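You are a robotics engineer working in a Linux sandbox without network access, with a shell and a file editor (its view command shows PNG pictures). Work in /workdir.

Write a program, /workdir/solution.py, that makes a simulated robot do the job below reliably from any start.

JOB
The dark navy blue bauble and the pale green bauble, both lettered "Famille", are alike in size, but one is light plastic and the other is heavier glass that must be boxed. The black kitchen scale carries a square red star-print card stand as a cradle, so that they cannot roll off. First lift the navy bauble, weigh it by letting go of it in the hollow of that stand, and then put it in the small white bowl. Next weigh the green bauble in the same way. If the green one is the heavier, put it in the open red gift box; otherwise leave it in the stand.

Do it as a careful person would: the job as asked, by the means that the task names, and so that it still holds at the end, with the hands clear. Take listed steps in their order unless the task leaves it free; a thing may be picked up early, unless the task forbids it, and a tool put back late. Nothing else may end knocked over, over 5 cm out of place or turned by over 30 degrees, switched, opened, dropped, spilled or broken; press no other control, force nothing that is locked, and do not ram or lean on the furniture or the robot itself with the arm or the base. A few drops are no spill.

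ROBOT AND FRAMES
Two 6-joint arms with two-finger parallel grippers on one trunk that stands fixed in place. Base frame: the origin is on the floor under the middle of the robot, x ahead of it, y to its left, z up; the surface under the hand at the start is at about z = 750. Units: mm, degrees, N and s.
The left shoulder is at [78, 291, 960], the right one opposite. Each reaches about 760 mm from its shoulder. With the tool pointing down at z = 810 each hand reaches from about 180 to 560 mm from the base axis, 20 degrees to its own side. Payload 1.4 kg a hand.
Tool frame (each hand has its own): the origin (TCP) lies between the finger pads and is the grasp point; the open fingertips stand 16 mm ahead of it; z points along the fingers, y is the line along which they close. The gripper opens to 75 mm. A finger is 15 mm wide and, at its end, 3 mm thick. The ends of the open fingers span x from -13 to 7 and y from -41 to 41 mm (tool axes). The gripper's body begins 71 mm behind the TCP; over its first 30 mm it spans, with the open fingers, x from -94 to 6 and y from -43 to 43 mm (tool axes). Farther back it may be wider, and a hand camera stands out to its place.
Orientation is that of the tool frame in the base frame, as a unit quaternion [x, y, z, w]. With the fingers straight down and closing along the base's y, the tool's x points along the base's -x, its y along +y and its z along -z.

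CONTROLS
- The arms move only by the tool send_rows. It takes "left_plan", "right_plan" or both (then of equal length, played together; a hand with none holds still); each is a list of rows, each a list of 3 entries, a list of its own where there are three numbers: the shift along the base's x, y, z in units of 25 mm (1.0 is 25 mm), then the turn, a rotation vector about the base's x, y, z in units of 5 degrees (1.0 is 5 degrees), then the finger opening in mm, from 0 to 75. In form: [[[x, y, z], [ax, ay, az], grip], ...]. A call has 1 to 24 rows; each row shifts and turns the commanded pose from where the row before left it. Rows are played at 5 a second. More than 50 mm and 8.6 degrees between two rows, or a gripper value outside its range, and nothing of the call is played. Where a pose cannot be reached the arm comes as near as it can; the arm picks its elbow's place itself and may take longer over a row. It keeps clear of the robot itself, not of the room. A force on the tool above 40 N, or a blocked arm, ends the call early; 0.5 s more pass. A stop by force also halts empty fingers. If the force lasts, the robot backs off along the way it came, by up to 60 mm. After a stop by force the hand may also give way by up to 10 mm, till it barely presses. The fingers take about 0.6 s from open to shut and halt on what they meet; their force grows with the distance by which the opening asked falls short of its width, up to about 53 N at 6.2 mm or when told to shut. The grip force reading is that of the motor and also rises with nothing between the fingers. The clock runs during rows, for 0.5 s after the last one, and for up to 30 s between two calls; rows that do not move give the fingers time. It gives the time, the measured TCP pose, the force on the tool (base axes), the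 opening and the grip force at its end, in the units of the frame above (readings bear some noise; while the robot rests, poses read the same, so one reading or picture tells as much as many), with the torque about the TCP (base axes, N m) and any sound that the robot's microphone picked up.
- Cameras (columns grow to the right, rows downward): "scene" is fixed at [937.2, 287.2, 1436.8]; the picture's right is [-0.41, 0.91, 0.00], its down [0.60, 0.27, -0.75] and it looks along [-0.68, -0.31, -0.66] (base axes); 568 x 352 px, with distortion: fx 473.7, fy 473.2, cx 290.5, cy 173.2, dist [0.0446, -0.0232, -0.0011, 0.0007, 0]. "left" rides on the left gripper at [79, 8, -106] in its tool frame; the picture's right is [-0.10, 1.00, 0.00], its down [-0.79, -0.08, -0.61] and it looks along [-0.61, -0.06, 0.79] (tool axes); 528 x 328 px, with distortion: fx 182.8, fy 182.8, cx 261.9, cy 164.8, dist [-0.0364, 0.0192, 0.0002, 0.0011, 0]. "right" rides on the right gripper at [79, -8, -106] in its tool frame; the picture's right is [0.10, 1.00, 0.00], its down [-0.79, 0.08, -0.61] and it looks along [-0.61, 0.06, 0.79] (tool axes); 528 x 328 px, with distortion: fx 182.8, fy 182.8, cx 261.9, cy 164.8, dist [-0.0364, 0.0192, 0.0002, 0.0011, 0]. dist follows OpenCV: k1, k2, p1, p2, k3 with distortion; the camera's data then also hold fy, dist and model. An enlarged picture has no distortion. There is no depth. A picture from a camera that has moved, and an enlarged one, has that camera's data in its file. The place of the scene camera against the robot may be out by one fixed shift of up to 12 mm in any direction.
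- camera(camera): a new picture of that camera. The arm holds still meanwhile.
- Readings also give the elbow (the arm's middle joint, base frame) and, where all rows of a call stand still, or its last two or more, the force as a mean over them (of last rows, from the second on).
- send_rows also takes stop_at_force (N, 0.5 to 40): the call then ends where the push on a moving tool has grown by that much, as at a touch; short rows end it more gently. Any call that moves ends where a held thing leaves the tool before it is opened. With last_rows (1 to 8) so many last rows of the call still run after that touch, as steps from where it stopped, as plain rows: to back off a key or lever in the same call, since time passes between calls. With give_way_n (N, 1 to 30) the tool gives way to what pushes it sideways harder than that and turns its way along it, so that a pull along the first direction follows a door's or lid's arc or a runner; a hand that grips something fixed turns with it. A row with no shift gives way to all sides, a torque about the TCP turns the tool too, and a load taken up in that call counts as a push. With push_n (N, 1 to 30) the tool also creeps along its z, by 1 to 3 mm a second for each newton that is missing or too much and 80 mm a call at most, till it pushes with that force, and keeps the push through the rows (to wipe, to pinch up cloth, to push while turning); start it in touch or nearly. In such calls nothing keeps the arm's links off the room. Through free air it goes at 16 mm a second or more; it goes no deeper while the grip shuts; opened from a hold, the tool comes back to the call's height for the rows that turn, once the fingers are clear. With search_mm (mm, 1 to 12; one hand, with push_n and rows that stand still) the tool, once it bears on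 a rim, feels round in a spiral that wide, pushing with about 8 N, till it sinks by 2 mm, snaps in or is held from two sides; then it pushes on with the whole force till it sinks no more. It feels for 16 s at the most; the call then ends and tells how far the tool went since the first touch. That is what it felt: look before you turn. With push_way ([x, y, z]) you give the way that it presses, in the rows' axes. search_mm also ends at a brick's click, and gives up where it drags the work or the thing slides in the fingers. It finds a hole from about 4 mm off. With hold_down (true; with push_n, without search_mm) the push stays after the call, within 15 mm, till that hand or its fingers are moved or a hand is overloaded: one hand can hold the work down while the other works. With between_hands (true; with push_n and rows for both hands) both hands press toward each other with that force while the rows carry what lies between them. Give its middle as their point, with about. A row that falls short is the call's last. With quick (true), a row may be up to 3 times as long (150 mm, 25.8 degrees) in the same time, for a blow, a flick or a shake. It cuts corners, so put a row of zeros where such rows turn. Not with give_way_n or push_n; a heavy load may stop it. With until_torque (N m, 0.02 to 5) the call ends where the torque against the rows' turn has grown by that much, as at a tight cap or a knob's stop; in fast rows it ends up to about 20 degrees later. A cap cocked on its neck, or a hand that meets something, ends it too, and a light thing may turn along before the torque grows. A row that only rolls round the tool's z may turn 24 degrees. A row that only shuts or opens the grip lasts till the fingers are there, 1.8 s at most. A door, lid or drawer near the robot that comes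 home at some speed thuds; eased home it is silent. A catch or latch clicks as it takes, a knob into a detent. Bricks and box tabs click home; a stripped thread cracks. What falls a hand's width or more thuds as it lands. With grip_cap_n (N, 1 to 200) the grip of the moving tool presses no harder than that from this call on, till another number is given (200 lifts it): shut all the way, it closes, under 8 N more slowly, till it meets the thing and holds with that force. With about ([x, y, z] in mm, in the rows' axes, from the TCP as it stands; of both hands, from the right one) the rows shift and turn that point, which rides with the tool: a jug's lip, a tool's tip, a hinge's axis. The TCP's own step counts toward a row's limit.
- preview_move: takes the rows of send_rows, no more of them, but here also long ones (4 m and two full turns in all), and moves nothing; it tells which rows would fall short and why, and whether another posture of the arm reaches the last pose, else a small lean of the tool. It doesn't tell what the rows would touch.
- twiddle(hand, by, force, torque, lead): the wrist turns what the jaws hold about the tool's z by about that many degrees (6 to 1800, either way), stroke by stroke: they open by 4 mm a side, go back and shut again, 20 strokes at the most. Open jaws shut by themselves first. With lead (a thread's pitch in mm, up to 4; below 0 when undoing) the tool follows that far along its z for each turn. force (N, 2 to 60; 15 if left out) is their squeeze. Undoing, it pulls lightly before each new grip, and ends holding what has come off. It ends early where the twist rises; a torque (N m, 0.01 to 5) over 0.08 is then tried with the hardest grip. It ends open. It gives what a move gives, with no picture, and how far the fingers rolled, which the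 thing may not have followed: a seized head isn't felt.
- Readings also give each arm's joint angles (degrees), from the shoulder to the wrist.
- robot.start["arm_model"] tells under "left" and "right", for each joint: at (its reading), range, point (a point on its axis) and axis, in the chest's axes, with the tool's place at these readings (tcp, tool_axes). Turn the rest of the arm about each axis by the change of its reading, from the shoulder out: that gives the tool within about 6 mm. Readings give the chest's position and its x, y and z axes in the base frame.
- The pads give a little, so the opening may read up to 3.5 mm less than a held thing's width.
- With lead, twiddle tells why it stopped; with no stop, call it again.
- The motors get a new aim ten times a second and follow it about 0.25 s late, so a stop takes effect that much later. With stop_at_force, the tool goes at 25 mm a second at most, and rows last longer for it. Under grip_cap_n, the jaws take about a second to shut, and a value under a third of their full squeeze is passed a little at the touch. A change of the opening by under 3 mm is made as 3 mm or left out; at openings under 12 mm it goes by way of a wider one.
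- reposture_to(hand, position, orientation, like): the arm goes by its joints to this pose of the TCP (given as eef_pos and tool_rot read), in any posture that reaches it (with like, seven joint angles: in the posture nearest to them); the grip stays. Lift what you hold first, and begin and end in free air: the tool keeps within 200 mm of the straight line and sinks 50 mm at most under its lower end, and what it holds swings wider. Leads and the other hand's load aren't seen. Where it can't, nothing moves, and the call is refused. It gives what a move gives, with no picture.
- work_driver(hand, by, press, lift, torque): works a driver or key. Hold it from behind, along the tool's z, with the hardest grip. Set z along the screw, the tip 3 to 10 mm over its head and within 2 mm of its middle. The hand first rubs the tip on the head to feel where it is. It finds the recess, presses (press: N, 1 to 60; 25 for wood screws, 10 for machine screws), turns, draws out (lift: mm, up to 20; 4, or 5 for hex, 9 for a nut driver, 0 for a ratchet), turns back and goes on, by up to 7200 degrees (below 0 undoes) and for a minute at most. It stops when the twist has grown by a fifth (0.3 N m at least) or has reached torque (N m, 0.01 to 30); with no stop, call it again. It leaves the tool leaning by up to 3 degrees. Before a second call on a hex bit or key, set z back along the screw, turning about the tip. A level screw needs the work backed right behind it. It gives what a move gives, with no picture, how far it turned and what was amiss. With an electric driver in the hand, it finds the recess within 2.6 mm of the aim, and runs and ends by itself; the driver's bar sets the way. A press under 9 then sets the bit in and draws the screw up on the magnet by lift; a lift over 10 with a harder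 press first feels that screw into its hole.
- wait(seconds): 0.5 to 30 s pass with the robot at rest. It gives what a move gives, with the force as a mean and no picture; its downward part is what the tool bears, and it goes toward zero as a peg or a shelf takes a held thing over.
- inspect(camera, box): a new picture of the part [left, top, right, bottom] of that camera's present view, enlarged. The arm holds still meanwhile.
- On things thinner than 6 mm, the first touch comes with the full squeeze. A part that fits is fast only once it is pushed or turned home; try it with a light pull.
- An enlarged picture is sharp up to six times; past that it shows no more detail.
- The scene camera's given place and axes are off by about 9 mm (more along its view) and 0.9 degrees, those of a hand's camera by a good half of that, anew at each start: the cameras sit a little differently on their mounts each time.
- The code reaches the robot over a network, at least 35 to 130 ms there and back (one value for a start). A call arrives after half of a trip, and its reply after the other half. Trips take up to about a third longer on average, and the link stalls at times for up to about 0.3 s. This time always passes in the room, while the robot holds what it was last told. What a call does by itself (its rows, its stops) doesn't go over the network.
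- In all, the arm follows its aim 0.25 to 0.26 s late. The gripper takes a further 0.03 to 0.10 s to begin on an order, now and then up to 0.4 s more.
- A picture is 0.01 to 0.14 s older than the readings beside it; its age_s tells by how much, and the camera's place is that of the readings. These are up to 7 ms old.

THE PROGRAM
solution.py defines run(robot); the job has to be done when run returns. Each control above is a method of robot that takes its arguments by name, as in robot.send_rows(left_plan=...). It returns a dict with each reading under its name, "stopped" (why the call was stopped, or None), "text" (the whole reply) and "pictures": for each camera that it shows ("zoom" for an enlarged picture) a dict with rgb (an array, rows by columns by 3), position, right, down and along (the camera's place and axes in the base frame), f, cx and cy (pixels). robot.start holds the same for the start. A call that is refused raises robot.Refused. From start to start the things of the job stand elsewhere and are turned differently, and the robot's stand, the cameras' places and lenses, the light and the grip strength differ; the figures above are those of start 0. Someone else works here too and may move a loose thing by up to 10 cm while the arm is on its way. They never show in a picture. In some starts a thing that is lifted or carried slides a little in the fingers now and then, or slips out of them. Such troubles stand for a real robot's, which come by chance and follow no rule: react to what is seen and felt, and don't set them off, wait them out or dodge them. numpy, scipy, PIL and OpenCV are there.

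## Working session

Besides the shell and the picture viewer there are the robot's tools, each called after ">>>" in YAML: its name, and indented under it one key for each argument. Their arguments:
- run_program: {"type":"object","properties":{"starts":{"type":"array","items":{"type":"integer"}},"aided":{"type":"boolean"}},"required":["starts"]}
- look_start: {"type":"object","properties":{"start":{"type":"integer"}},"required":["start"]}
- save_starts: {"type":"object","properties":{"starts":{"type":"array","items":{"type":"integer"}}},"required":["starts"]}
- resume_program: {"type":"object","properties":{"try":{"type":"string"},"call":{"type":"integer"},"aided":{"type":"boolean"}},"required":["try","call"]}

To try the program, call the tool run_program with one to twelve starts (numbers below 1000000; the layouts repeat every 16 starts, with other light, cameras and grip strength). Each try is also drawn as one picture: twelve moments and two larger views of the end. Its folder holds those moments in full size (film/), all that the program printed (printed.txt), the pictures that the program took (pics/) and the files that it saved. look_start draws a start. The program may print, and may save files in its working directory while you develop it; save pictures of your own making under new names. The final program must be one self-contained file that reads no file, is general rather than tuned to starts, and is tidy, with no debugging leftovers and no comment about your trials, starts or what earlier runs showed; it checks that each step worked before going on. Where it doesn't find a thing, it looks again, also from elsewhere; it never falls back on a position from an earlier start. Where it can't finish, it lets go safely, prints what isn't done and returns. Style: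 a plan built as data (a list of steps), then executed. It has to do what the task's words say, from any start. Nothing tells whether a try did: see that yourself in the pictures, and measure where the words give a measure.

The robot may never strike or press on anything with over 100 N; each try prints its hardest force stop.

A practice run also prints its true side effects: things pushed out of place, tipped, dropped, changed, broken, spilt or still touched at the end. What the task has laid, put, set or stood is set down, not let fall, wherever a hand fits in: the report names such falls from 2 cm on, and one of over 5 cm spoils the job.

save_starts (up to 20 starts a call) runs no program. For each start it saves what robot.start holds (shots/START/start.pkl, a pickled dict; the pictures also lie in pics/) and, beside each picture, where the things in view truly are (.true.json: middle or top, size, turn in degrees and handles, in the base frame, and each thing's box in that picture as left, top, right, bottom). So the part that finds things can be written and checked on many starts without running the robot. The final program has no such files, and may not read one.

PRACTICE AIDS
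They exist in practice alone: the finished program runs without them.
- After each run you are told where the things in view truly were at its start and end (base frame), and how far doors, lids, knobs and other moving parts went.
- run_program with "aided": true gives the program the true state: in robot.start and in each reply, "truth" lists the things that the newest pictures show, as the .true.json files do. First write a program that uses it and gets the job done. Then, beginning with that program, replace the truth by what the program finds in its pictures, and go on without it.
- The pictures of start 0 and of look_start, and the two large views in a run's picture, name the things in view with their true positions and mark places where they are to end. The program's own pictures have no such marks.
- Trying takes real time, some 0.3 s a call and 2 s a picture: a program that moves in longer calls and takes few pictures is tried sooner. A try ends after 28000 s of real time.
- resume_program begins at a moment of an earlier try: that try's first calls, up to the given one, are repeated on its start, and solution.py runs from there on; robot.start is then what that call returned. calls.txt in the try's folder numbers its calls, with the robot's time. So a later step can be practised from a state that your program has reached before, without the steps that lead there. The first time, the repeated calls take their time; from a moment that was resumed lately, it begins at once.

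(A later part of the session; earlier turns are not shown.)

>>> run_program:
  starts: [4147,522904,642636,250973,154142,584495,662880,694833,526530,894052,877607,832538]

```text
start 4147: the program ran to its end; ended at 303 s after 287 calls; force stops 0; side effects: none; picture: runs/040_start4147/film.png
truly, at the start (base frame, mm): bauble middle [441.0, -47.0, 814.0], turned -27.0 degrees; red star-print card stand top [281.0, 81.0, 785.0], turned -93.0 degrees; bead bowl top [310.0, 233.0, 754.0], turned 5.0 degrees; bauble middle [542.0, -45.0, 801.0], turned -32.0 degrees; gift box top [245.0, -85.0, 754.0], turned -67.0 degrees; star-print card stand middle [281.0, 81.0, 781.0], turned -90.0 degrees; weighing bowl middle [310.0, 233.0, 774.0], turned 5.0 degrees; bauble cap middle [343.0, -579.0, 830.0], turned -56.0 degrees; kitchen scale middle [263.0, 80.0, 761.0], turned -90.0 degrees; bauble middle [329.0, -572.0, 797.0], turned -56.0 degrees; acrylic disc middle [300.0, -456.0, 751.0], turned -70.0 degrees; bauble cap middle [449.0, -531.0, 831.0], turned -60.0 degrees; acrylic disc middle [267.0, -353.0, 751.0], turned -60.0 degrees; bauble cap middle [464.0, 101.0, 795.0], turned -25.0 degrees; eighteen euro price card middle [235.0, -548.0, 753.0], turned -86.0 degrees; bauble middle [449.0, 70.0, 786.0], turned -25.0 degrees
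truly, at the end (base frame, mm): bauble middle [306.0, 233.0, 784.0], turned -10.0 degrees; red star-print card stand top [279.0, 83.0, 785.0], turned -94.0 degrees; bead bowl top [309.0, 235.0, 754.0], turned 2.0 degrees; bauble middle [234.0, -69.0, 782.0], turned 51.0 degrees; gift box top [245.0, -85.0, 754.0], turned -67.0 degrees; bauble cap middle [313.0, 269.0, 779.0], turned -10.0 degrees; christmas disc price card middle [277.0, -234.0, 787.0], turned -72.0 degrees; weighing bowl middle [309.0, 235.0, 774.0], turned 2.0 degrees; acrylic disc middle [267.0, -353.0, 751.0], turned -60.0 degrees; acrylic disc middle [344.0, -287.0, 751.0], turned -52.0 degrees; acrylic disc middle [369.0, -391.0, 751.0], turned -62.0 degrees; bauble middle [454.0, -303.0, 789.0], turned -36.0 degrees; acrylic disc middle [300.0, -456.0, 751.0], turned -70.0 degrees; wooden peg middle [163.0, -413.0, 746.0], turned -90.0 degrees; bauble cap middle [476.0, -273.0, 795.0], turned -36.0 degrees; bauble middle [453.0, -223.0, 790.0], turned -33.0 degrees
truly, parts that move: kitchen scale tare button slides from 0 (shut) to 2 (open) mm: -0 at the start, -0 to -0 on the way, -0 at the end
Done: get the hands and their cameras ready.
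Done: lay the navy bauble in the stand.
With the navy bauble the scale shows 24 g.
Done: weigh the navy bauble.
Done: put the navy bauble in the bowl.
Done: lay the green bauble in the stand.
With the green bauble the scale shows 28 g.
Done: weigh the green bauble.
Done: put the green bauble in the box if it is the heavier.
Done: see that the navy bauble is in the bowl.
Done: take the hands clear.

start 522904: the program ran to its end; ended at 280 s after 279 calls; force stops 0; side effects: none; picture: runs/040_start522904/film.png
truly, at the start (base frame, mm): bauble middle [441.0, -47.0, 814.0], turned -27.0 degrees; red star-print card stand top [281.0, 81.0, 785.0], turned -93.0 degrees; bead bowl top [273.0, 263.0, 754.0], turned -29.0 degrees; bauble middle [542.0, -45.0, 801.0], turned -32.0 degrees; gift box top [248.0, -101.0, 754.0], turned 78.0 degrees; star-print card stand middle [281.0, 81.0, 781.0], turned -90.0 degrees; bauble cap middle [464.0, 101.0, 795.0], turned -25.0 degrees; bauble cap middle [343.0, -579.0, 830.0], turned -56.0 degrees; weighing bowl middle [273.0, 263.0, 774.0], turned -29.0 degrees; bauble middle [449.0, 70.0, 786.0], turned -25.0 degrees; acrylic disc middle [300.0, -456.0, 751.0], turned -70.0 degrees; bauble middle [329.0, -572.0, 797.0], turned -56.0 degrees; kitchen scale middle [263.0, 80.0, 761.0], turned -90.0 degrees; acrylic disc middle [267.0, -353.0, 751.0], turned -60.0 degrees; acrylic disc middle [369.0, -391.0, 751.0], turned -62.0 degrees; eighteen euro price card middle [235.0, -548.0, 753.0], turned -86.0 degrees
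truly, at the end (base frame, mm): bauble middle [270.0, 261.0, 783.0], turned -14.0 degrees; red star-print card stand top [275.0, 85.0, 784.0], turned -92.0 degrees; bead bowl top [273.0, 263.0, 754.0], turned -29.0 degrees; bauble middle [249.0, -84.0, 782.0], turned 13.0 degrees; gift box top [248.0, -101.0, 754.0], turned 78.0 degrees; bauble cap middle [281.0, 295.0, 774.0], turned -14.0 degrees; christmas disc price card middle [277.0, -234.0, 787.0], turned -72.0 degrees; weighing bowl middle [273.0, 263.0, 774.0], turned -29.0 degrees; acrylic disc middle [267.0, -353.0, 751.0], turned -60.0 degrees; acrylic disc middle [344.0, -287.0, 751.0], turned -52.0 degrees; acrylic disc middle [369.0, -391.0, 751.0], turned -62.0 degrees; bauble middle [454.0, -303.0, 789.0], turned -36.0 degrees; acrylic disc middle [300.0, -456.0, 751.0], turned -70.0 degrees; bauble cap middle [476.0, -273.0, 795.0], turned -36.0 degrees; wooden peg middle [163.0, -413.0, 746.0], turned -90.0 degrees; bauble middle [453.0, -223.0, 790.0], turned -33.0 degrees
truly, parts that move: kitchen scale tare button slides from 0 (shut) to 2 (open) mm: -0 at the start, -0 to -0 on the way, -0 at the end
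Done: get the hands and their cameras ready.
Done: lay the navy bauble in the stand.
With the navy bauble the scale shows 24 g.
Done: weigh the navy bauble.
Done: put the navy bauble in the bowl.
Done: lay the green bauble in the stand.
With the green bauble the scale shows 28 g.
Done: weigh the green bauble.
Done: put the green bauble in the box if it is the heavier.
Done: see that the navy bauble is in the bowl.
Done: take the hands clear.

start 642636: the program ran to its end; ended at 329 s after 335 calls; force stops 0; side effects: none; picture: runs/040_start642636/film.png
truly, at the start (base frame, mm): bauble middle [541.0, -46.0, 814.0], turned -27.0 degrees; red star-print card stand top [381.0, 81.0, 785.0], turned -93.0 degrees; bead bowl top [385.0, 264.0, 754.0], turned -5.0 degrees; bauble middle [642.0, -45.0, 801.0], turned -32.0 degrees; gift box top [362.0, -91.0, 754.0], turned -35.0 degrees; gift box middle [362.0, -91.0, 786.0], turned -35.0 degrees; christmas disc price card middle [377.0, -234.0, 787.0], turned -72.0 degrees; kitchen scale tare button middle [277.0, 26.0, 774.0], slid to -0.0 (shut 0.0, open 2.0); star-print card stand middle [381.0, 81.0, 781.0], turned -90.0 degrees; kitchen scale middle [363.0, 80.0, 761.0], turned -90.0 degrees; weighing bowl middle [385.0, 264.0, 774.0], turned -5.0 degrees; bauble cap middle [557.0, -15.0, 823.0], turned -27.0 degrees; acrylic disc middle [444.0, -287.0, 751.0], turned -52.0 degrees; bauble middle [570.0, -153.0, 787.0], turned -32.0 degrees; bauble middle [553.0, -223.0, 790.0], turned -33.0 degrees; bauble cap middle [573.0, -193.0, 797.0], turned -33.0 degrees
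truly, at the end (base frame, mm): bauble middle [384.0, 264.0, 783.0], turned -30.0 degrees; red star-print card stand top [380.0, 88.0, 784.0], turned -93.0 degrees; bead bowl top [385.0, 267.0, 754.0], turned -5.0 degrees; bauble middle [360.0, -88.0, 782.0], turned -15.0 degrees; christmas disc price card middle [377.0, -234.0, 787.0], turned -72.0 degrees; bauble cap middle [401.0, 296.0, 776.0], turned -30.0 degrees; weighing bowl middle [385.0, 267.0, 774.0], turned -5.0 degrees; acrylic disc middle [367.0, -353.0, 751.0], turned -60.0 degrees; wooden peg middle [263.0, -413.0, 746.0], turned -90.0 degrees; acrylic disc middle [444.0, -287.0, 751.0], turned -52.0 degrees; acrylic disc middle [400.0, -456.0, 751.0], turned -70.0 degrees; acrylic disc middle [469.0, -391.0, 751.0], turned -62.0 degrees; eighteen euro price card middle [335.0, -548.0, 753.0], turned -86.0 degrees; gift box middle [361.0, -91.0, 786.0], turned -35.0 degrees; star-print card stand middle [380.0, 88.0, 781.0], turned -90.0 degrees; bauble cap middle [443.0, -579.0, 830.0], turned -56.0 degrees
truly, parts that move: kitchen scale tare button slides from 0 (shut) to 2 (open) mm: -0 at the start, -0 to -0 on the way, -0 at the end
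Done: get the hands and their cameras ready.
Done: lay the navy bauble in the stand.
With the navy bauble the scale shows 24 g.
Done: weigh the navy bauble.
Done: put the navy bauble in the bowl.
Done: lay the green bauble in the stand.
With the green bauble the scale shows 28 g.
Done: weigh the green bauble.
Done: put the green bauble in the box if it is the heavier.
Done: see that the navy bauble is in the bowl.
Done: take the hands clear.

start 250973: the program ran to its end; ended at 320 s after 299 calls; force stops 0; side effects: none; picture: runs/040_start250973/film.png
truly, at the start (base frame, mm): bauble middle [491.0, 3.0, 814.0], turned -27.0 degrees; red star-print card stand top [331.0, 131.0, 785.0], turned -93.0 degrees; bead bowl top [281.0, 339.0, 754.0], turned -121.0 degrees; bauble middle [592.0, 5.0, 801.0], turned -32.0 degrees; gift box top [281.0, -46.0, 754.0], turned -84.0 degrees; gift box middle [281.0, -46.0, 786.0], turned -84.0 degrees; christmas disc price card middle [327.0, -184.0, 787.0], turned -72.0 degrees; bauble cap middle [507.0, 35.0, 823.0], turned -27.0 degrees; kitchen scale tare button middle [227.0, 76.0, 774.0], slid to -0.0 (shut 0.0, open 2.0); bauble middle [520.0, -103.0, 787.0], turned -32.0 degrees; bauble middle [503.0, -173.0, 790.0], turned -33.0 degrees; bauble cap middle [523.0, -143.0, 797.0], turned -33.0 degrees; acrylic disc middle [394.0, -237.0, 751.0], turned -52.0 degrees; bauble cap middle [538.0, -73.0, 794.0], turned -32.0 degrees; star-print card stand middle [331.0, 131.0, 781.0], turned -90.0 degrees; weighing bowl middle [281.0, 339.0, 774.0], turned -121.0 degrees
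truly, at the end (base frame, mm): bauble middle [279.0, 338.0, 783.0], turned -22.0 degrees; red star-print card stand top [330.0, 135.0, 784.0], turned -93.0 degrees; bead bowl top [282.0, 341.0, 754.0], turned -121.0 degrees; bauble middle [278.0, -39.0, 782.0], turned 25.0 degrees; gift box top [281.0, -46.0, 754.0], turned -84.0 degrees; bauble cap middle [292.0, 372.0, 775.0], turned -22.0 degrees; weighing bowl middle [282.0, 341.0, 774.0], turned -121.0 degrees; acrylic disc middle [317.0, -303.0, 751.0], turned -60.0 degrees; wooden peg middle [213.0, -363.0, 746.0], turned -90.0 degrees; christmas disc price card middle [327.0, -184.0, 787.0], turned -72.0 degrees; acrylic disc middle [350.0, -406.0, 751.0], turned -70.0 degrees; acrylic disc middle [419.0, -341.0, 751.0], turned -62.0 degrees; acrylic disc middle [394.0, -237.0, 751.0], turned -52.0 degrees; bauble cap middle [393.0, -529.0, 830.0], turned -56.0 degrees; eighteen euro price card middle [285.0, -498.0, 753.0], turned -86.0 degrees; star-print card stand middle [330.0, 135.0, 781.0], turned -90.0 degrees
truly, parts that move: kitchen scale tare button slides from 0 (shut) to 2 (open) mm: -0 at the start, -0 to -0 on the way, -0 at the end
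Done: get the hands and their cameras ready.
Done: lay the navy bauble in the stand.
With the navy bauble the scale shows 24 g.
Done: weigh the navy bauble.
Done: put the navy bauble in the bowl.
Done: lay the green bauble in the stand.
With the green bauble the scale shows 28 g.
Done: weigh the green bauble.
Done: put the green bauble in the box if it is the heavier.
Done: see that the navy bauble is in the bowl.
Done: take the hands clear.

start 154142: the program ran to its end; ended at 352 s after 343 calls; force stops 0; side effects: none; picture: runs/040_start154142/film.png
truly, at the start (base frame, mm): bauble middle [541.0, 3.0, 814.0], turned -27.0 degrees; red star-print card stand top [381.0, 131.0, 785.0], turned -93.0 degrees; bead bowl top [344.0, 315.0, 754.0], turned -136.0 degrees; bauble middle [642.0, 5.0, 801.0], turned -32.0 degrees; gift box top [332.0, -63.0, 754.0], turned 79.0 degrees; star-print card stand middle [381.0, 131.0, 781.0], turned -90.0 degrees; kitchen scale middle [363.0, 130.0, 761.0], turned -90.0 degrees; weighing bowl middle [344.0, 315.0, 774.0], turned -136.0 degrees; gift box middle [332.0, -63.0, 786.0], turned 79.0 degrees; kitchen scale tare button middle [277.0, 76.0, 774.0], slid to -0.0 (shut 0.0, open 2.0); bauble cap middle [564.0, 151.0, 795.0], turned -25.0 degrees; bauble middle [549.0, 120.0, 786.0], turned -25.0 degrees; christmas disc price card middle [377.0, -184.0, 787.0], turned -72.0 degrees; bauble cap middle [557.0, 35.0, 823.0], turned -27.0 degrees; bauble middle [657.0, 93.0, 788.0], turned -51.0 degrees; acrylic disc middle [444.0, -237.0, 751.0], turned -52.0 degrees
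truly, at the end (base frame, mm): bauble middle [334.0, 314.0, 783.0], turned -15.0 degrees; red star-print card stand top [380.0, 137.0, 784.0], turned -93.0 degrees; bead bowl top [344.0, 315.0, 754.0], turned -136.0 degrees; bauble middle [340.0, -69.0, 782.0], turned -84.0 degrees; bauble cap middle [344.0, 348.0, 776.0], turned -15.0 degrees; weighing bowl middle [344.0, 315.0, 774.0], turned -136.0 degrees; wooden peg middle [263.0, -363.0, 746.0], turned -90.0 degrees; acrylic disc middle [367.0, -303.0, 751.0], turned -60.0 degrees; christmas disc price card middle [377.0, -184.0, 787.0], turned -72.0 degrees; acrylic disc middle [400.0, -406.0, 751.0], turned -70.0 degrees; eighteen euro price card middle [335.0, -498.0, 753.0], turned -86.0 degrees; acrylic disc middle [444.0, -237.0, 751.0], turned -52.0 degrees; acrylic disc middle [469.0, -341.0, 751.0], turned -62.0 degrees; star-print card stand middle [380.0, 137.0, 781.0], turned -90.0 degrees; bauble cap middle [443.0, -529.0, 830.0], turned -56.0 degrees; bauble middle [429.0, -522.0, 797.0], turned -56.0 degrees
truly, parts that move: kitchen scale tare button slides from 0 (shut) to 2 (open) mm: -0 at the start, -0 to -0 on the way, -0 at the end
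Done: get the hands and their cameras ready.
Done: lay the navy bauble in the stand.
With the navy bauble the scale shows 24 g.
Done: weigh the navy bauble.
Done: put the navy bauble in the bowl.
Done: lay the green bauble in the stand.
With the green bauble the scale shows 28 g.
Done: weigh the green bauble.
Done: put the green bauble in the box if it is the heavier.
Done: see that the navy bauble is in the bowl.
Done: take the hands clear.

start 584495: the program ran to its end; ended at 317 s after 307 calls; force stops 0; side effects: none; picture: runs/040_start584495/film.png
truly, at the start (base frame, mm): bauble middle [541.0, -47.0, 814.0], turned -27.0 degrees; red star-print card stand top [381.0, 81.0, 785.0], turned -93.0 degrees; bead bowl top [339.0, 288.0, 754.0], turned -158.0 degrees; bauble middle [642.0, -45.0, 801.0], turned -32.0 degrees; gift box top [376.0, -106.0, 754.0], turned -1.0 degrees; weighing bowl middle [339.0, 288.0, 774.0], turned -158.0 degrees; star-print card stand middle [381.0, 81.0, 781.0], turned -90.0 degrees; kitchen scale middle [363.0, 80.0, 761.0], turned -90.0 degrees; kitchen scale tare button middle [277.0, 26.0, 774.0], slid to -0.0 (shut 0.0, open 2.0); gift box middle [376.0, -106.0, 786.0], turned -1.0 degrees; christmas disc price card middle [377.0, -234.0, 787.0], turned -72.0 degrees; bauble cap middle [564.0, 101.0, 795.0], turned -25.0 degrees; bauble middle [549.0, 70.0, 786.0], turned -25.0 degrees; bauble cap middle [557.0, -15.0, 823.0], turned -27.0 degrees; acrylic disc middle [444.0, -287.0, 751.0], turned -52.0 degrees; acrylic disc middle [367.0, -353.0, 751.0], turned -60.0 degrees
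truly, at the end (base frame, mm): bauble middle [339.0, 289.0, 785.0], turned -26.0 degrees; red star-print card stand top [378.0, 86.0, 784.0], turned -93.0 degrees; bead bowl top [339.0, 288.0, 754.0], turned -158.0 degrees; bauble middle [380.0, -107.0, 782.0], turned -67.0 degrees; bauble cap middle [356.0, 321.0, 794.0], turned -26.0 degrees; weighing bowl middle [339.0, 288.0, 774.0], turned -158.0 degrees; christmas disc price card middle [377.0, -234.0, 787.0], turned -72.0 degrees; acrylic disc middle [367.0, -353.0, 751.0], turned -60.0 degrees; wooden peg middle [263.0, -413.0, 746.0], turned -90.0 degrees; acrylic disc middle [444.0, -287.0, 751.0], turned -52.0 degrees; acrylic disc middle [400.0, -456.0, 751.0], turned -70.0 degrees; acrylic disc middle [469.0, -391.0, 751.0], turned -62.0 degrees; gift box middle [376.0, -106.0, 786.0], turned -1.0 degrees; eighteen euro price card middle [335.0, -548.0, 753.0], turned -86.0 degrees; star-print card stand middle [378.0, 85.0, 781.0], turned -90.0 degrees; bauble middle [554.0, -303.0, 789.0], turned -36.0 degrees
truly, parts that move: kitchen scale tare button slides from 0 (shut) to 2 (open) mm: -0 at the start, -0 to -0 on the way, -0 at the end
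Done: get the hands and their cameras ready.
Done: lay the navy bauble in the stand.
With the navy bauble the scale shows 24 g.
Done: weigh the navy bauble.
Done: put the navy bauble in the bowl.
Done: lay the green bauble in the stand.
With the green bauble the scale shows 28 g.
Done: weigh the green bauble.
Done: put the green bauble in the box if it is the heavier.
Done: see that the navy bauble is in the bowl.
Done: take the hands clear.

start 662880: the program ran to its end; ended at 320 s after 317 calls; force stops 0; side effects: none; picture: runs/040_start662880/film.png
truly, at the start (base frame, mm): bauble middle [541.0, -46.0, 814.0], turned -27.0 degrees; red star-print card stand top [381.0, 81.0, 785.0], turned -93.0 degrees; bead bowl top [368.0, 269.0, 754.0], turned 99.0 degrees; bauble middle [642.0, -45.0, 801.0], turned -32.0 degrees; gift box top [373.0, -99.0, 754.0], turned -7.0 degrees; gift box middle [373.0, -99.0, 786.0], turned -7.0 degrees; weighing bowl middle [368.0, 269.0, 774.0], turned 99.0 degrees; christmas disc price card middle [377.0, -234.0, 787.0], turned -72.0 degrees; star-print card stand middle [381.0, 81.0, 781.0], turned -90.0 degrees; kitchen scale middle [363.0, 80.0, 761.0], turned -90.0 degrees; kitchen scale tare button middle [277.0, 26.0, 774.0], slid to -0.0 (shut 0.0, open 2.0); bauble cap middle [564.0, 101.0, 795.0], turned -25.0 degrees; acrylic disc middle [444.0, -287.0, 751.0], turned -52.0 degrees; bauble middle [549.0, 70.0, 786.0], turned -25.0 degrees; bauble cap middle [557.0, -15.0, 823.0], turned -27.0 degrees; acrylic disc middle [367.0, -353.0, 751.0], turned -60.0 degrees
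truly, at the end (base frame, mm): bauble middle [363.0, 271.0, 783.0], turned -27.0 degrees; red star-print card stand top [382.0, 88.0, 784.0], turned -93.0 degrees; bead bowl top [369.0, 271.0, 754.0], turned 100.0 degrees; bauble middle [379.0, -101.0, 782.0], turned -69.0 degrees; gift box top [373.0, -99.0, 754.0], turned -7.0 degrees; bauble cap middle [380.0, 302.0, 774.0], turned -27.0 degrees; weighing bowl middle [369.0, 271.0, 774.0], turned 100.0 degrees; christmas disc price card middle [377.0, -234.0, 787.0], turned -72.0 degrees; acrylic disc middle [367.0, -353.0, 751.0], turned -60.0 degrees; wooden peg middle [263.0, -413.0, 746.0], turned -90.0 degrees; acrylic disc middle [444.0, -287.0, 751.0], turned -52.0 degrees; acrylic disc middle [400.0, -456.0, 751.0], turned -70.0 degrees; acrylic disc middle [469.0, -391.0, 751.0], turned -62.0 degrees; eighteen euro price card middle [335.0, -548.0, 753.0], turned -86.0 degrees; gift box middle [373.0, -99.0, 786.0], turned -7.0 degrees; star-print card stand middle [382.0, 88.0, 781.0], turned -90.0 degrees
truly, parts that move: kitchen scale tare button slides from 0 (shut) to 2 (open) mm: -0 at the start, -0 to -0 on the way, -0 at the end
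Done: get the hands and their cameras ready.
Done: lay the navy bauble in the stand.
With the navy bauble the scale shows 24 g.
Done: weigh the navy bauble.
Done: put the navy bauble in the bowl.
Done: lay the green bauble in the stand.
With the green bauble the scale shows 28 g.
Done: weigh the green bauble.
Done: put the green bauble in the box if it is the heavier.
Done: see that the navy bauble is in the bowl.
Done: take the hands clear.

start 694833: the program ran to its end; ended at 335 s after 305 calls; force stops 0; side effects: none; picture: runs/040_start694833/film.png
truly, at the start (base frame, mm): bauble middle [491.0, -47.0, 814.0], turned -27.0 degrees; red star-print card stand top [331.0, 81.0, 785.0], turned -93.0 degrees; bead bowl top [299.0, 285.0, 754.0], turned -68.0 degrees; bauble middle [592.0, -45.0, 801.0], turned -32.0 degrees; gift box top [340.0, -109.0, 754.0], turned 86.0 degrees; star-print card stand middle [331.0, 81.0, 781.0], turned -90.0 degrees; kitchen scale middle [313.0, 80.0, 761.0], turned -90.0 degrees; bauble cap middle [393.0, -579.0, 830.0], turned -56.0 degrees; weighing bowl middle [299.0, 285.0, 774.0], turned -68.0 degrees; acrylic disc middle [350.0, -456.0, 751.0], turned -70.0 degrees; wooden peg middle [213.0, -413.0, 746.0], turned -90.0 degrees; bauble middle [379.0, -572.0, 797.0], turned -56.0 degrees; kitchen scale tare button middle [227.0, 26.0, 774.0], slid to -0.0 (shut 0.0, open 2.0); eighteen euro price card middle [285.0, -548.0, 753.0], turned -86.0 degrees; acrylic disc middle [317.0, -353.0, 751.0], turned -60.0 degrees; speckled card stand middle [389.0, -560.0, 761.0], turned -89.0 degrees
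truly, at the end (base frame, mm): bauble middle [299.0, 285.0, 784.0], turned -27.0 degrees; red star-print card stand top [330.0, 83.0, 784.0], turned -93.0 degrees; bead bowl top [299.0, 285.0, 754.0], turned -68.0 degrees; bauble middle [345.0, -111.0, 782.0], turned -65.0 degrees; gift box top [340.0, -109.0, 754.0], turned 86.0 degrees; bauble cap middle [316.0, 318.0, 790.0], turned -27.0 degrees; weighing bowl middle [299.0, 285.0, 774.0], turned -68.0 degrees; christmas disc price card middle [327.0, -234.0, 787.0], turned -72.0 degrees; acrylic disc middle [317.0, -353.0, 751.0], turned -60.0 degrees; wooden peg middle [213.0, -413.0, 746.0], turned -90.0 degrees; acrylic disc middle [394.0, -287.0, 751.0], turned -52.0 degrees; acrylic disc middle [350.0, -456.0, 751.0], turned -70.0 degrees; acrylic disc middle [419.0, -391.0, 751.0], turned -62.0 degrees; bauble middle [504.0, -303.0, 789.0], turned -36.0 degrees; gift box middle [340.0, -109.0, 786.0], turned 86.0 degrees; bauble middle [503.0, -223.0, 790.0], turned -33.0 degrees
truly, parts that move: kitchen scale tare button slides from 0 (shut) to 2 (open) mm: -0 at the start, -0 to -0 on the way, -0 at the end
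Done: get the hands and their cameras ready.
Done: lay the navy bauble in the stand.
With the navy bauble the scale shows 24 g.
Done: weigh the navy bauble.
Done: put the navy bauble in the bowl.
Done: lay the green bauble in the stand.
With the green bauble the scale shows 28 g.
Done: weigh the green bauble.
Done: put the green bauble in the box if it is the heavier.
Done: see that the navy bauble is in the bowl.
Done: take the hands clear.

start 526530: the program ran to its end; ended at 335 s after 310 calls; force stops 0; side effects: none; picture: runs/040_start526530/film.png
truly, at the start (base frame, mm): bauble middle [491.0, -46.0, 814.0], turned -27.0 degrees; red star-print card stand top [331.0, 81.0, 785.0], turned -93.0 degrees; bead bowl top [304.0, 298.0, 754.0], turned 104.0 degrees; bauble middle [592.0, -45.0, 801.0], turned -32.0 degrees; gift box top [345.0, -97.0, 754.0], turned -94.0 degrees; gift box middle [345.0, -97.0, 786.0], turned -94.0 degrees; christmas disc price card middle [327.0, -234.0, 787.0], turned -72.0 degrees; star-print card stand middle [331.0, 81.0, 781.0], turned -90.0 degrees; kitchen scale middle [313.0, 80.0, 761.0], turned -90.0 degrees; kitchen scale tare button middle [227.0, 26.0, 774.0], slid to -0.0 (shut 0.0, open 2.0); weighing bowl middle [304.0, 298.0, 774.0], turned 104.0 degrees; bauble cap middle [507.0, -15.0, 823.0], turned -27.0 degrees; bauble middle [520.0, -153.0, 787.0], turned -32.0 degrees; bauble middle [503.0, -223.0, 790.0], turned -33.0 degrees; bauble cap middle [523.0, -193.0, 797.0], turned -33.0 degrees; acrylic disc middle [394.0, -287.0, 751.0], turned -52.0 degrees
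truly, at the end (base frame, mm): bauble middle [302.0, 298.0, 784.0], turned -13.0 degrees; red star-print card stand top [328.0, 86.0, 784.0], turned -93.0 degrees; bead bowl top [304.0, 300.0, 754.0], turned 102.0 degrees; bauble middle [349.0, -99.0, 782.0], turned -71.0 degrees; bauble cap middle [310.0, 333.0, 776.0], turned -13.0 degrees; weighing bowl middle [304.0, 300.0, 774.0], turned 102.0 degrees; christmas disc price card middle [327.0, -234.0, 787.0], turned -72.0 degrees; acrylic disc middle [317.0, -353.0, 751.0], turned -60.0 degrees; wooden peg middle [213.0, -413.0, 746.0], turned -90.0 degrees; acrylic disc middle [394.0, -287.0, 751.0], turned -52.0 degrees; acrylic disc middle [350.0, -456.0, 751.0], turned -70.0 degrees; acrylic disc middle [419.0, -391.0, 751.0], turned -62.0 degrees; bauble middle [504.0, -303.0, 789.0], turned -36.0 degrees; bauble middle [503.0, -223.0, 790.0], turned -33.0 degrees; bauble cap middle [526.0, -273.0, 795.0], turned -36.0 degrees; bauble cap middle [393.0, -579.0, 830.0], turned -56.0 degrees
truly, parts that move: kitchen scale tare button slides from 0 (shut) to 2 (open) mm: -0 at the start, -0 to -0 on the way, -0 at the end
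Done: get the hands and their cameras ready.
Done: lay the navy bauble in the stand.
With the navy bauble the scale shows 24 g.
Done: weigh the navy bauble.
Done: put the navy bauble in the bowl.
Done: lay the green bauble in the stand.
With the green bauble the scale shows 28 g.
Done: weigh the green bauble.
Done: put the green bauble in the box if it is the heavier.
Done: see that the navy bauble is in the bowl.
Done: take the hands clear.

start 894052: the program ran to its end; ended at 345 s after 338 calls; force stops 0; side effects: none; picture: runs/040_start894052/film.png
truly, at the start (base frame, mm): bauble middle [541.0, -47.0, 814.0], turned -27.0 degrees; red star-print card stand top [381.0, 81.0, 785.0], turned -93.0 degrees; bead bowl top [348.0, 286.0, 754.0], turned 122.0 degrees; bauble middle [642.0, -45.0, 801.0], turned -32.0 degrees; gift box top [335.0, -79.0, 754.0], turned -82.0 degrees; bauble middle [429.0, -572.0, 797.0], turned -56.0 degrees; eighteen euro price card middle [335.0, -548.0, 753.0], turned -86.0 degrees; acrylic disc middle [400.0, -456.0, 751.0], turned -70.0 degrees; speckled card stand middle [439.0, -560.0, 761.0], turned -89.0 degrees; wooden peg middle [263.0, -413.0, 746.0], turned -90.0 degrees; bauble cap middle [549.0, -531.0, 831.0], turned -60.0 degrees; acrylic disc middle [367.0, -353.0, 751.0], turned -60.0 degrees; bauble cap middle [442.0, -695.0, 831.0], turned -64.0 degrees; bauble middle [541.0, -515.0, 797.0], turned -60.0 degrees; star-print card stand middle [381.0, 81.0, 781.0], turned -90.0 degrees; acrylic disc middle [469.0, -391.0, 751.0], turned -62.0 degrees
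truly, at the end (base frame, mm): bauble middle [341.0, 289.0, 783.0], turned -24.0 degrees; red star-print card stand top [377.0, 85.0, 784.0], turned -92.0 degrees; bead bowl top [349.0, 289.0, 754.0], turned 120.0 degrees; bauble middle [340.0, -81.0, 782.0], turned -56.0 degrees; gift box top [335.0, -79.0, 754.0], turned -82.0 degrees; bauble cap middle [357.0, 321.0, 773.0], turned -24.0 degrees; weighing bowl middle [349.0, 289.0, 774.0], turned 120.0 degrees; christmas disc price card middle [377.0, -234.0, 787.0], turned -72.0 degrees; acrylic disc middle [367.0, -353.0, 751.0], turned -60.0 degrees; wooden peg middle [263.0, -413.0, 746.0], turned -90.0 degrees; acrylic disc middle [444.0, -287.0, 751.0], turned -52.0 degrees; acrylic disc middle [400.0, -456.0, 751.0], turned -70.0 degrees; acrylic disc middle [469.0, -391.0, 751.0], turned -62.0 degrees; eighteen euro price card middle [335.0, -548.0, 753.0], turned -86.0 degrees; gift box middle [335.0, -79.0, 786.0], turned -82.0 degrees; star-print card stand middle [377.0, 85.0, 781.0], turned -89.0 degrees
truly, parts that move: kitchen scale tare button slides from 0 (shut) to 2 (open) mm: -0 at the start, -0 to -0 on the way, -0 at the end
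Done: get the hands and their cameras ready.
Done: lay the navy bauble in the stand.
With the navy bauble the scale shows 24 g.
Done: weigh the navy bauble.
Done: put the navy bauble in the bowl.
Done: lay the green bauble in the stand.
With the green bauble the scale shows 28 g.
Done: weigh the green bauble.
Done: put the green bauble in the box if it is the heavier.
Done: see that the navy bauble is in the bowl.
Done: take the hands clear.

start 877607: the program ran to its end; ended at 292 s after 295 calls; force stops 0; side effects: none; picture: runs/040_start877607/film.png
truly, at the start (base frame, mm): bauble middle [491.0, -97.0, 814.0], turned -27.0 degrees; red star-print card stand top [331.0, 31.0, 785.0], turned -93.0 degrees; bead bowl top [306.0, 210.0, 754.0], turned 101.0 degrees; bauble middle [592.0, -95.0, 801.0], turned -32.0 degrees; gift box top [312.0, -161.0, 754.0], turned 88.0 degrees; bauble cap middle [393.0, -629.0, 830.0], turned -56.0 degrees; bauble middle [379.0, -622.0, 797.0], turned -56.0 degrees; star-print card stand middle [331.0, 31.0, 781.0], turned -90.0 degrees; weighing bowl middle [306.0, 210.0, 774.0], turned 101.0 degrees; acrylic disc middle [350.0, -506.0, 751.0], turned -70.0 degrees; kitchen scale middle [313.0, 30.0, 761.0], turned -90.0 degrees; eighteen euro price card middle [285.0, -598.0, 753.0], turned -86.0 degrees; speckled card stand middle [389.0, -610.0, 761.0], turned -89.0 degrees; bauble cap middle [499.0, -581.0, 831.0], turned -60.0 degrees; bauble middle [491.0, -565.0, 797.0], turned -60.0 degrees; wooden peg middle [213.0, -463.0, 746.0], turned -90.0 degrees
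truly, at the end (base frame, mm): bauble middle [301.0, 210.0, 783.0], turned -26.0 degrees; red star-print card stand top [332.0, 32.0, 785.0], turned -94.0 degrees; bead bowl top [307.0, 211.0, 754.0], turned 101.0 degrees; bauble middle [318.0, -161.0, 782.0], turned -59.0 degrees; gift box top [312.0, -161.0, 754.0], turned 88.0 degrees; christmas disc price card middle [327.0, -284.0, 787.0], turned -72.0 degrees; bauble cap middle [319.0, 241.0, 774.0], turned -26.0 degrees; weighing bowl middle [307.0, 211.0, 774.0], turned 101.0 degrees; acrylic disc middle [317.0, -403.0, 751.0], turned -60.0 degrees; acrylic disc middle [394.0, -337.0, 751.0], turned -52.0 degrees; gift box middle [312.0, -161.0, 786.0], turned 88.0 degrees; wooden peg middle [213.0, -463.0, 746.0], turned -90.0 degrees; acrylic disc middle [419.0, -441.0, 751.0], turned -62.0 degrees; bauble cap middle [335.0, -137.0, 760.0], turned -59.0 degrees; bauble middle [504.0, -353.0, 789.0], turned -36.0 degrees; acrylic disc middle [350.0, -506.0, 751.0], turned -70.0 degrees
truly, parts that move: kitchen scale tare button slides from 0 (shut) to 2 (open) mm: -0 at the start, -0 to -0 on the way, -0 at the end
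Done: get the hands and their cameras ready.
Done: lay the navy bauble in the stand.
With the navy bauble the scale shows 24 g.
Done: weigh the navy bauble.
Done: put the navy bauble in the bowl.
Done: lay the green bauble in the stand.
With the green bauble the scale shows 28 g.
Done: weigh the green bauble.
Done: put the green bauble in the box if it is the heavier.
Done: see that the navy bauble is in the bowl.
Done: take the hands clear.

start 832538: the program ran to its end; ended at 326 s after 305 calls; force stops 0; side effects: none; picture: runs/040_start832538/film.png
truly, at the start (base frame, mm): bauble middle [491.0, -47.0, 814.0], turned -27.0 degrees; red star-print card stand top [331.0, 81.0, 785.0], turned -93.0 degrees; bead bowl top [365.0, 238.0, 754.0], turned -8.0 degrees; bauble middle [592.0, -45.0, 801.0], turned -32.0 degrees; gift box top [318.0, -87.0, 754.0], turned 25.0 degrees; weighing bowl middle [365.0, 238.0, 774.0], turned -8.0 degrees; gift box middle [318.0, -87.0, 786.0], turned 25.0 degrees; star-print card stand middle [331.0, 81.0, 781.0], turned -90.0 degrees; kitchen scale middle [313.0, 80.0, 761.0], turned -90.0 degrees; christmas disc price card middle [327.0, -234.0, 787.0], turned -72.0 degrees; kitchen scale tare button middle [227.0, 26.0, 774.0], slid to -0.0 (shut 0.0, open 2.0); bauble cap middle [514.0, 101.0, 795.0], turned -25.0 degrees; bauble cap middle [507.0, -15.0, 823.0], turned -27.0 degrees; bauble middle [499.0, 70.0, 786.0], turned -25.0 degrees; bauble middle [520.0, -153.0, 787.0], turned -32.0 degrees; bauble cap middle [538.0, -123.0, 794.0], turned -32.0 degrees
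truly, at the end (base frame, mm): bauble middle [361.0, 237.0, 783.0], turned -23.0 degrees; red star-print card stand top [331.0, 84.0, 784.0], turned -93.0 degrees; bead bowl top [365.0, 238.0, 754.0], turned -8.0 degrees; bauble middle [320.0, -88.0, 782.0], turned -42.0 degrees; gift box top [318.0, -87.0, 754.0], turned 25.0 degrees; christmas disc price card middle [327.0, -234.0, 787.0], turned -72.0 degrees; bauble cap middle [373.0, 270.0, 774.0], turned -23.0 degrees; acrylic disc middle [317.0, -353.0, 751.0], turned -60.0 degrees; weighing bowl middle [365.0, 238.0, 774.0], turned -8.0 degrees; wooden peg middle [213.0, -413.0, 746.0], turned -90.0 degrees; acrylic disc middle [394.0, -287.0, 751.0], turned -52.0 degrees; acrylic disc middle [350.0, -456.0, 751.0], turned -70.0 degrees; acrylic disc middle [419.0, -391.0, 751.0], turned -62.0 degrees; bauble middle [504.0, -303.0, 789.0], turned -36.0 degrees; bauble middle [503.0, -223.0, 790.0], turned -33.0 degrees; bauble cap middle [526.0, -273.0, 795.0], turned -36.0 degrees
truly, parts that move: kitchen scale tare button slides from 0 (shut) to 2 (open) mm: -0 at the start, -0 to -0 on the way, -0 at the end
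Done: get the hands and their cameras ready.
Done: lay the navy bauble in the stand.
With the navy bauble the scale shows 24 g.
Done: weigh the navy bauble.
Done: put the navy bauble in the bowl.
Done: lay the green bauble in the stand.
With the green bauble the scale shows 28 g.
Done: weigh the green bauble.
Done: put the green bauble in the box if it is the heavier.
Done: see that the navy bauble is in the bowl.
Done: take the hands clear.
```

```bash
cd /workdir; cmp solution.py runs/040_start832538/solution.py && echo "same file as tried"; for r in runs/040_*; do echo "$(basename $r) done=$(grep -c '^Done' $r/printed.txt) setbacks=$(grep -c 'Setback\|Giving\|Not done' $r/printed.txt) waits=$(grep -c 'wait$' $r/calls.txt)"; done; grep -l "left the tool" runs/03[7-9]_*/printed.txt runs/040_*/printed.txt; python - <<'E'
import cv2,glob,numpy as np
ims=[]
for r in sorted(glob.glob('runs/040_*')):
    f=cv2.imread(r+'/film.png'); im=cv2.resize(f[400:600,960:1280],(400,250),interpolation=cv2.INTER_CUBIC)
    cv2.putText(im,r.split('start')[1],(5,243),0,0.6,(0,255,255),2); ims.append(im)
cv2.imwrite('dev/m1.png',np.vstack([np.hstack(ims[i:i+3]) for i in range(0,12,3)]))
E
```

```text
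same file as tried
040_start154142 done=9 setbacks=0 waits=7
040_start250973 done=9 setbacks=0 waits=4
040_start4147 done=9 setbacks=0 waits=4
040_start522904 done=9 setbacks=0 waits=4
040_start526530 done=9 setbacks=0 waits=4
040_start584495 done=9 setbacks=0 waits=7
040_start642636 done=9 setbacks=0 waits=10
040_start662880 done=9 setbacks=0 waits=4
040_start694833 done=9 setbacks=0 waits=4
040_start832538 done=9 setbacks=0 waits=4
040_start877607 done=9 setbacks=0 waits=4
040_start894052 done=9 setbacks=0 waits=7
runs/037_start779410/printed.txt
runs/038_start32012/printed.txt
runs/039_start343330/printed.txt
```

View /workdir/dev/m1.png

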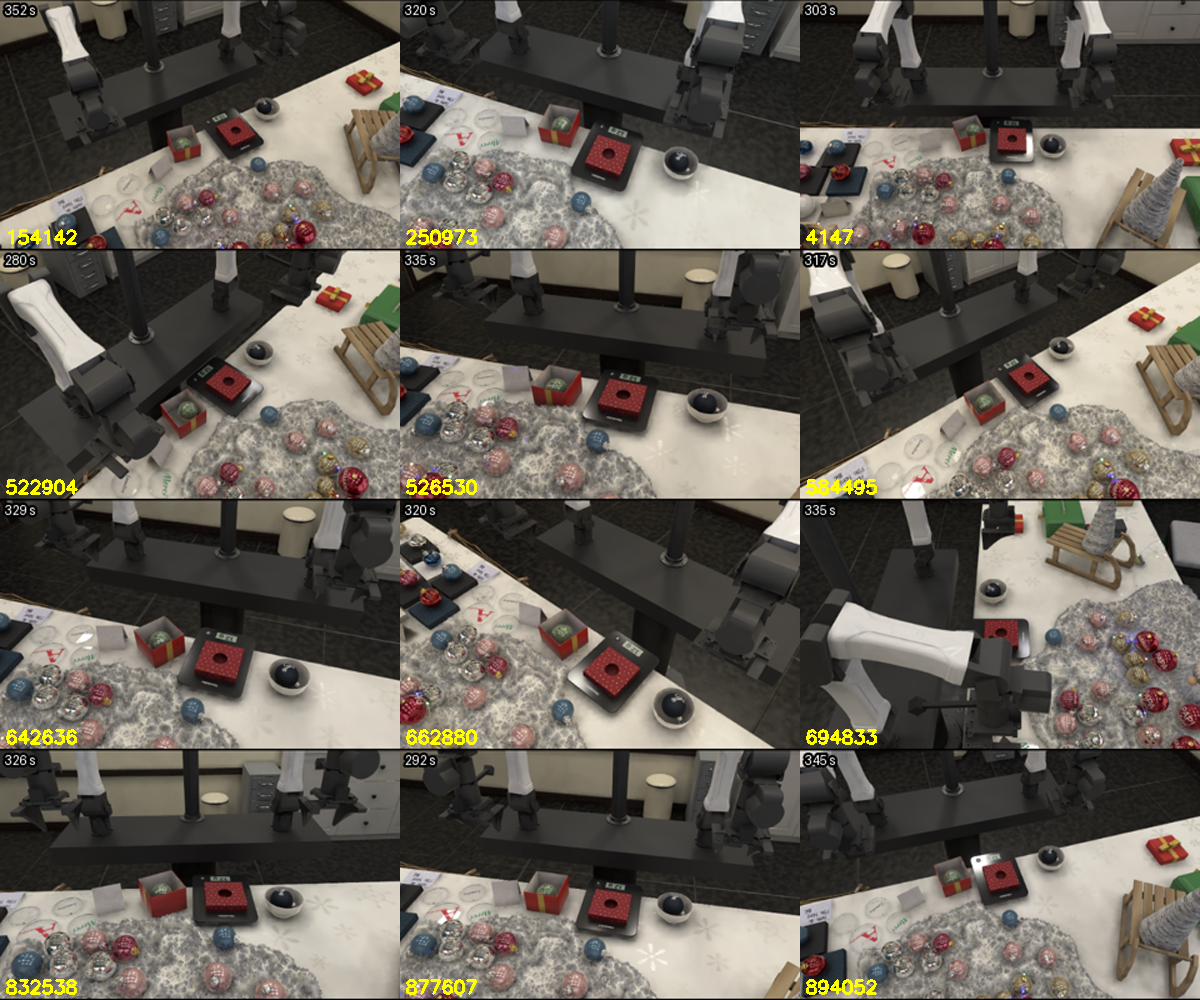

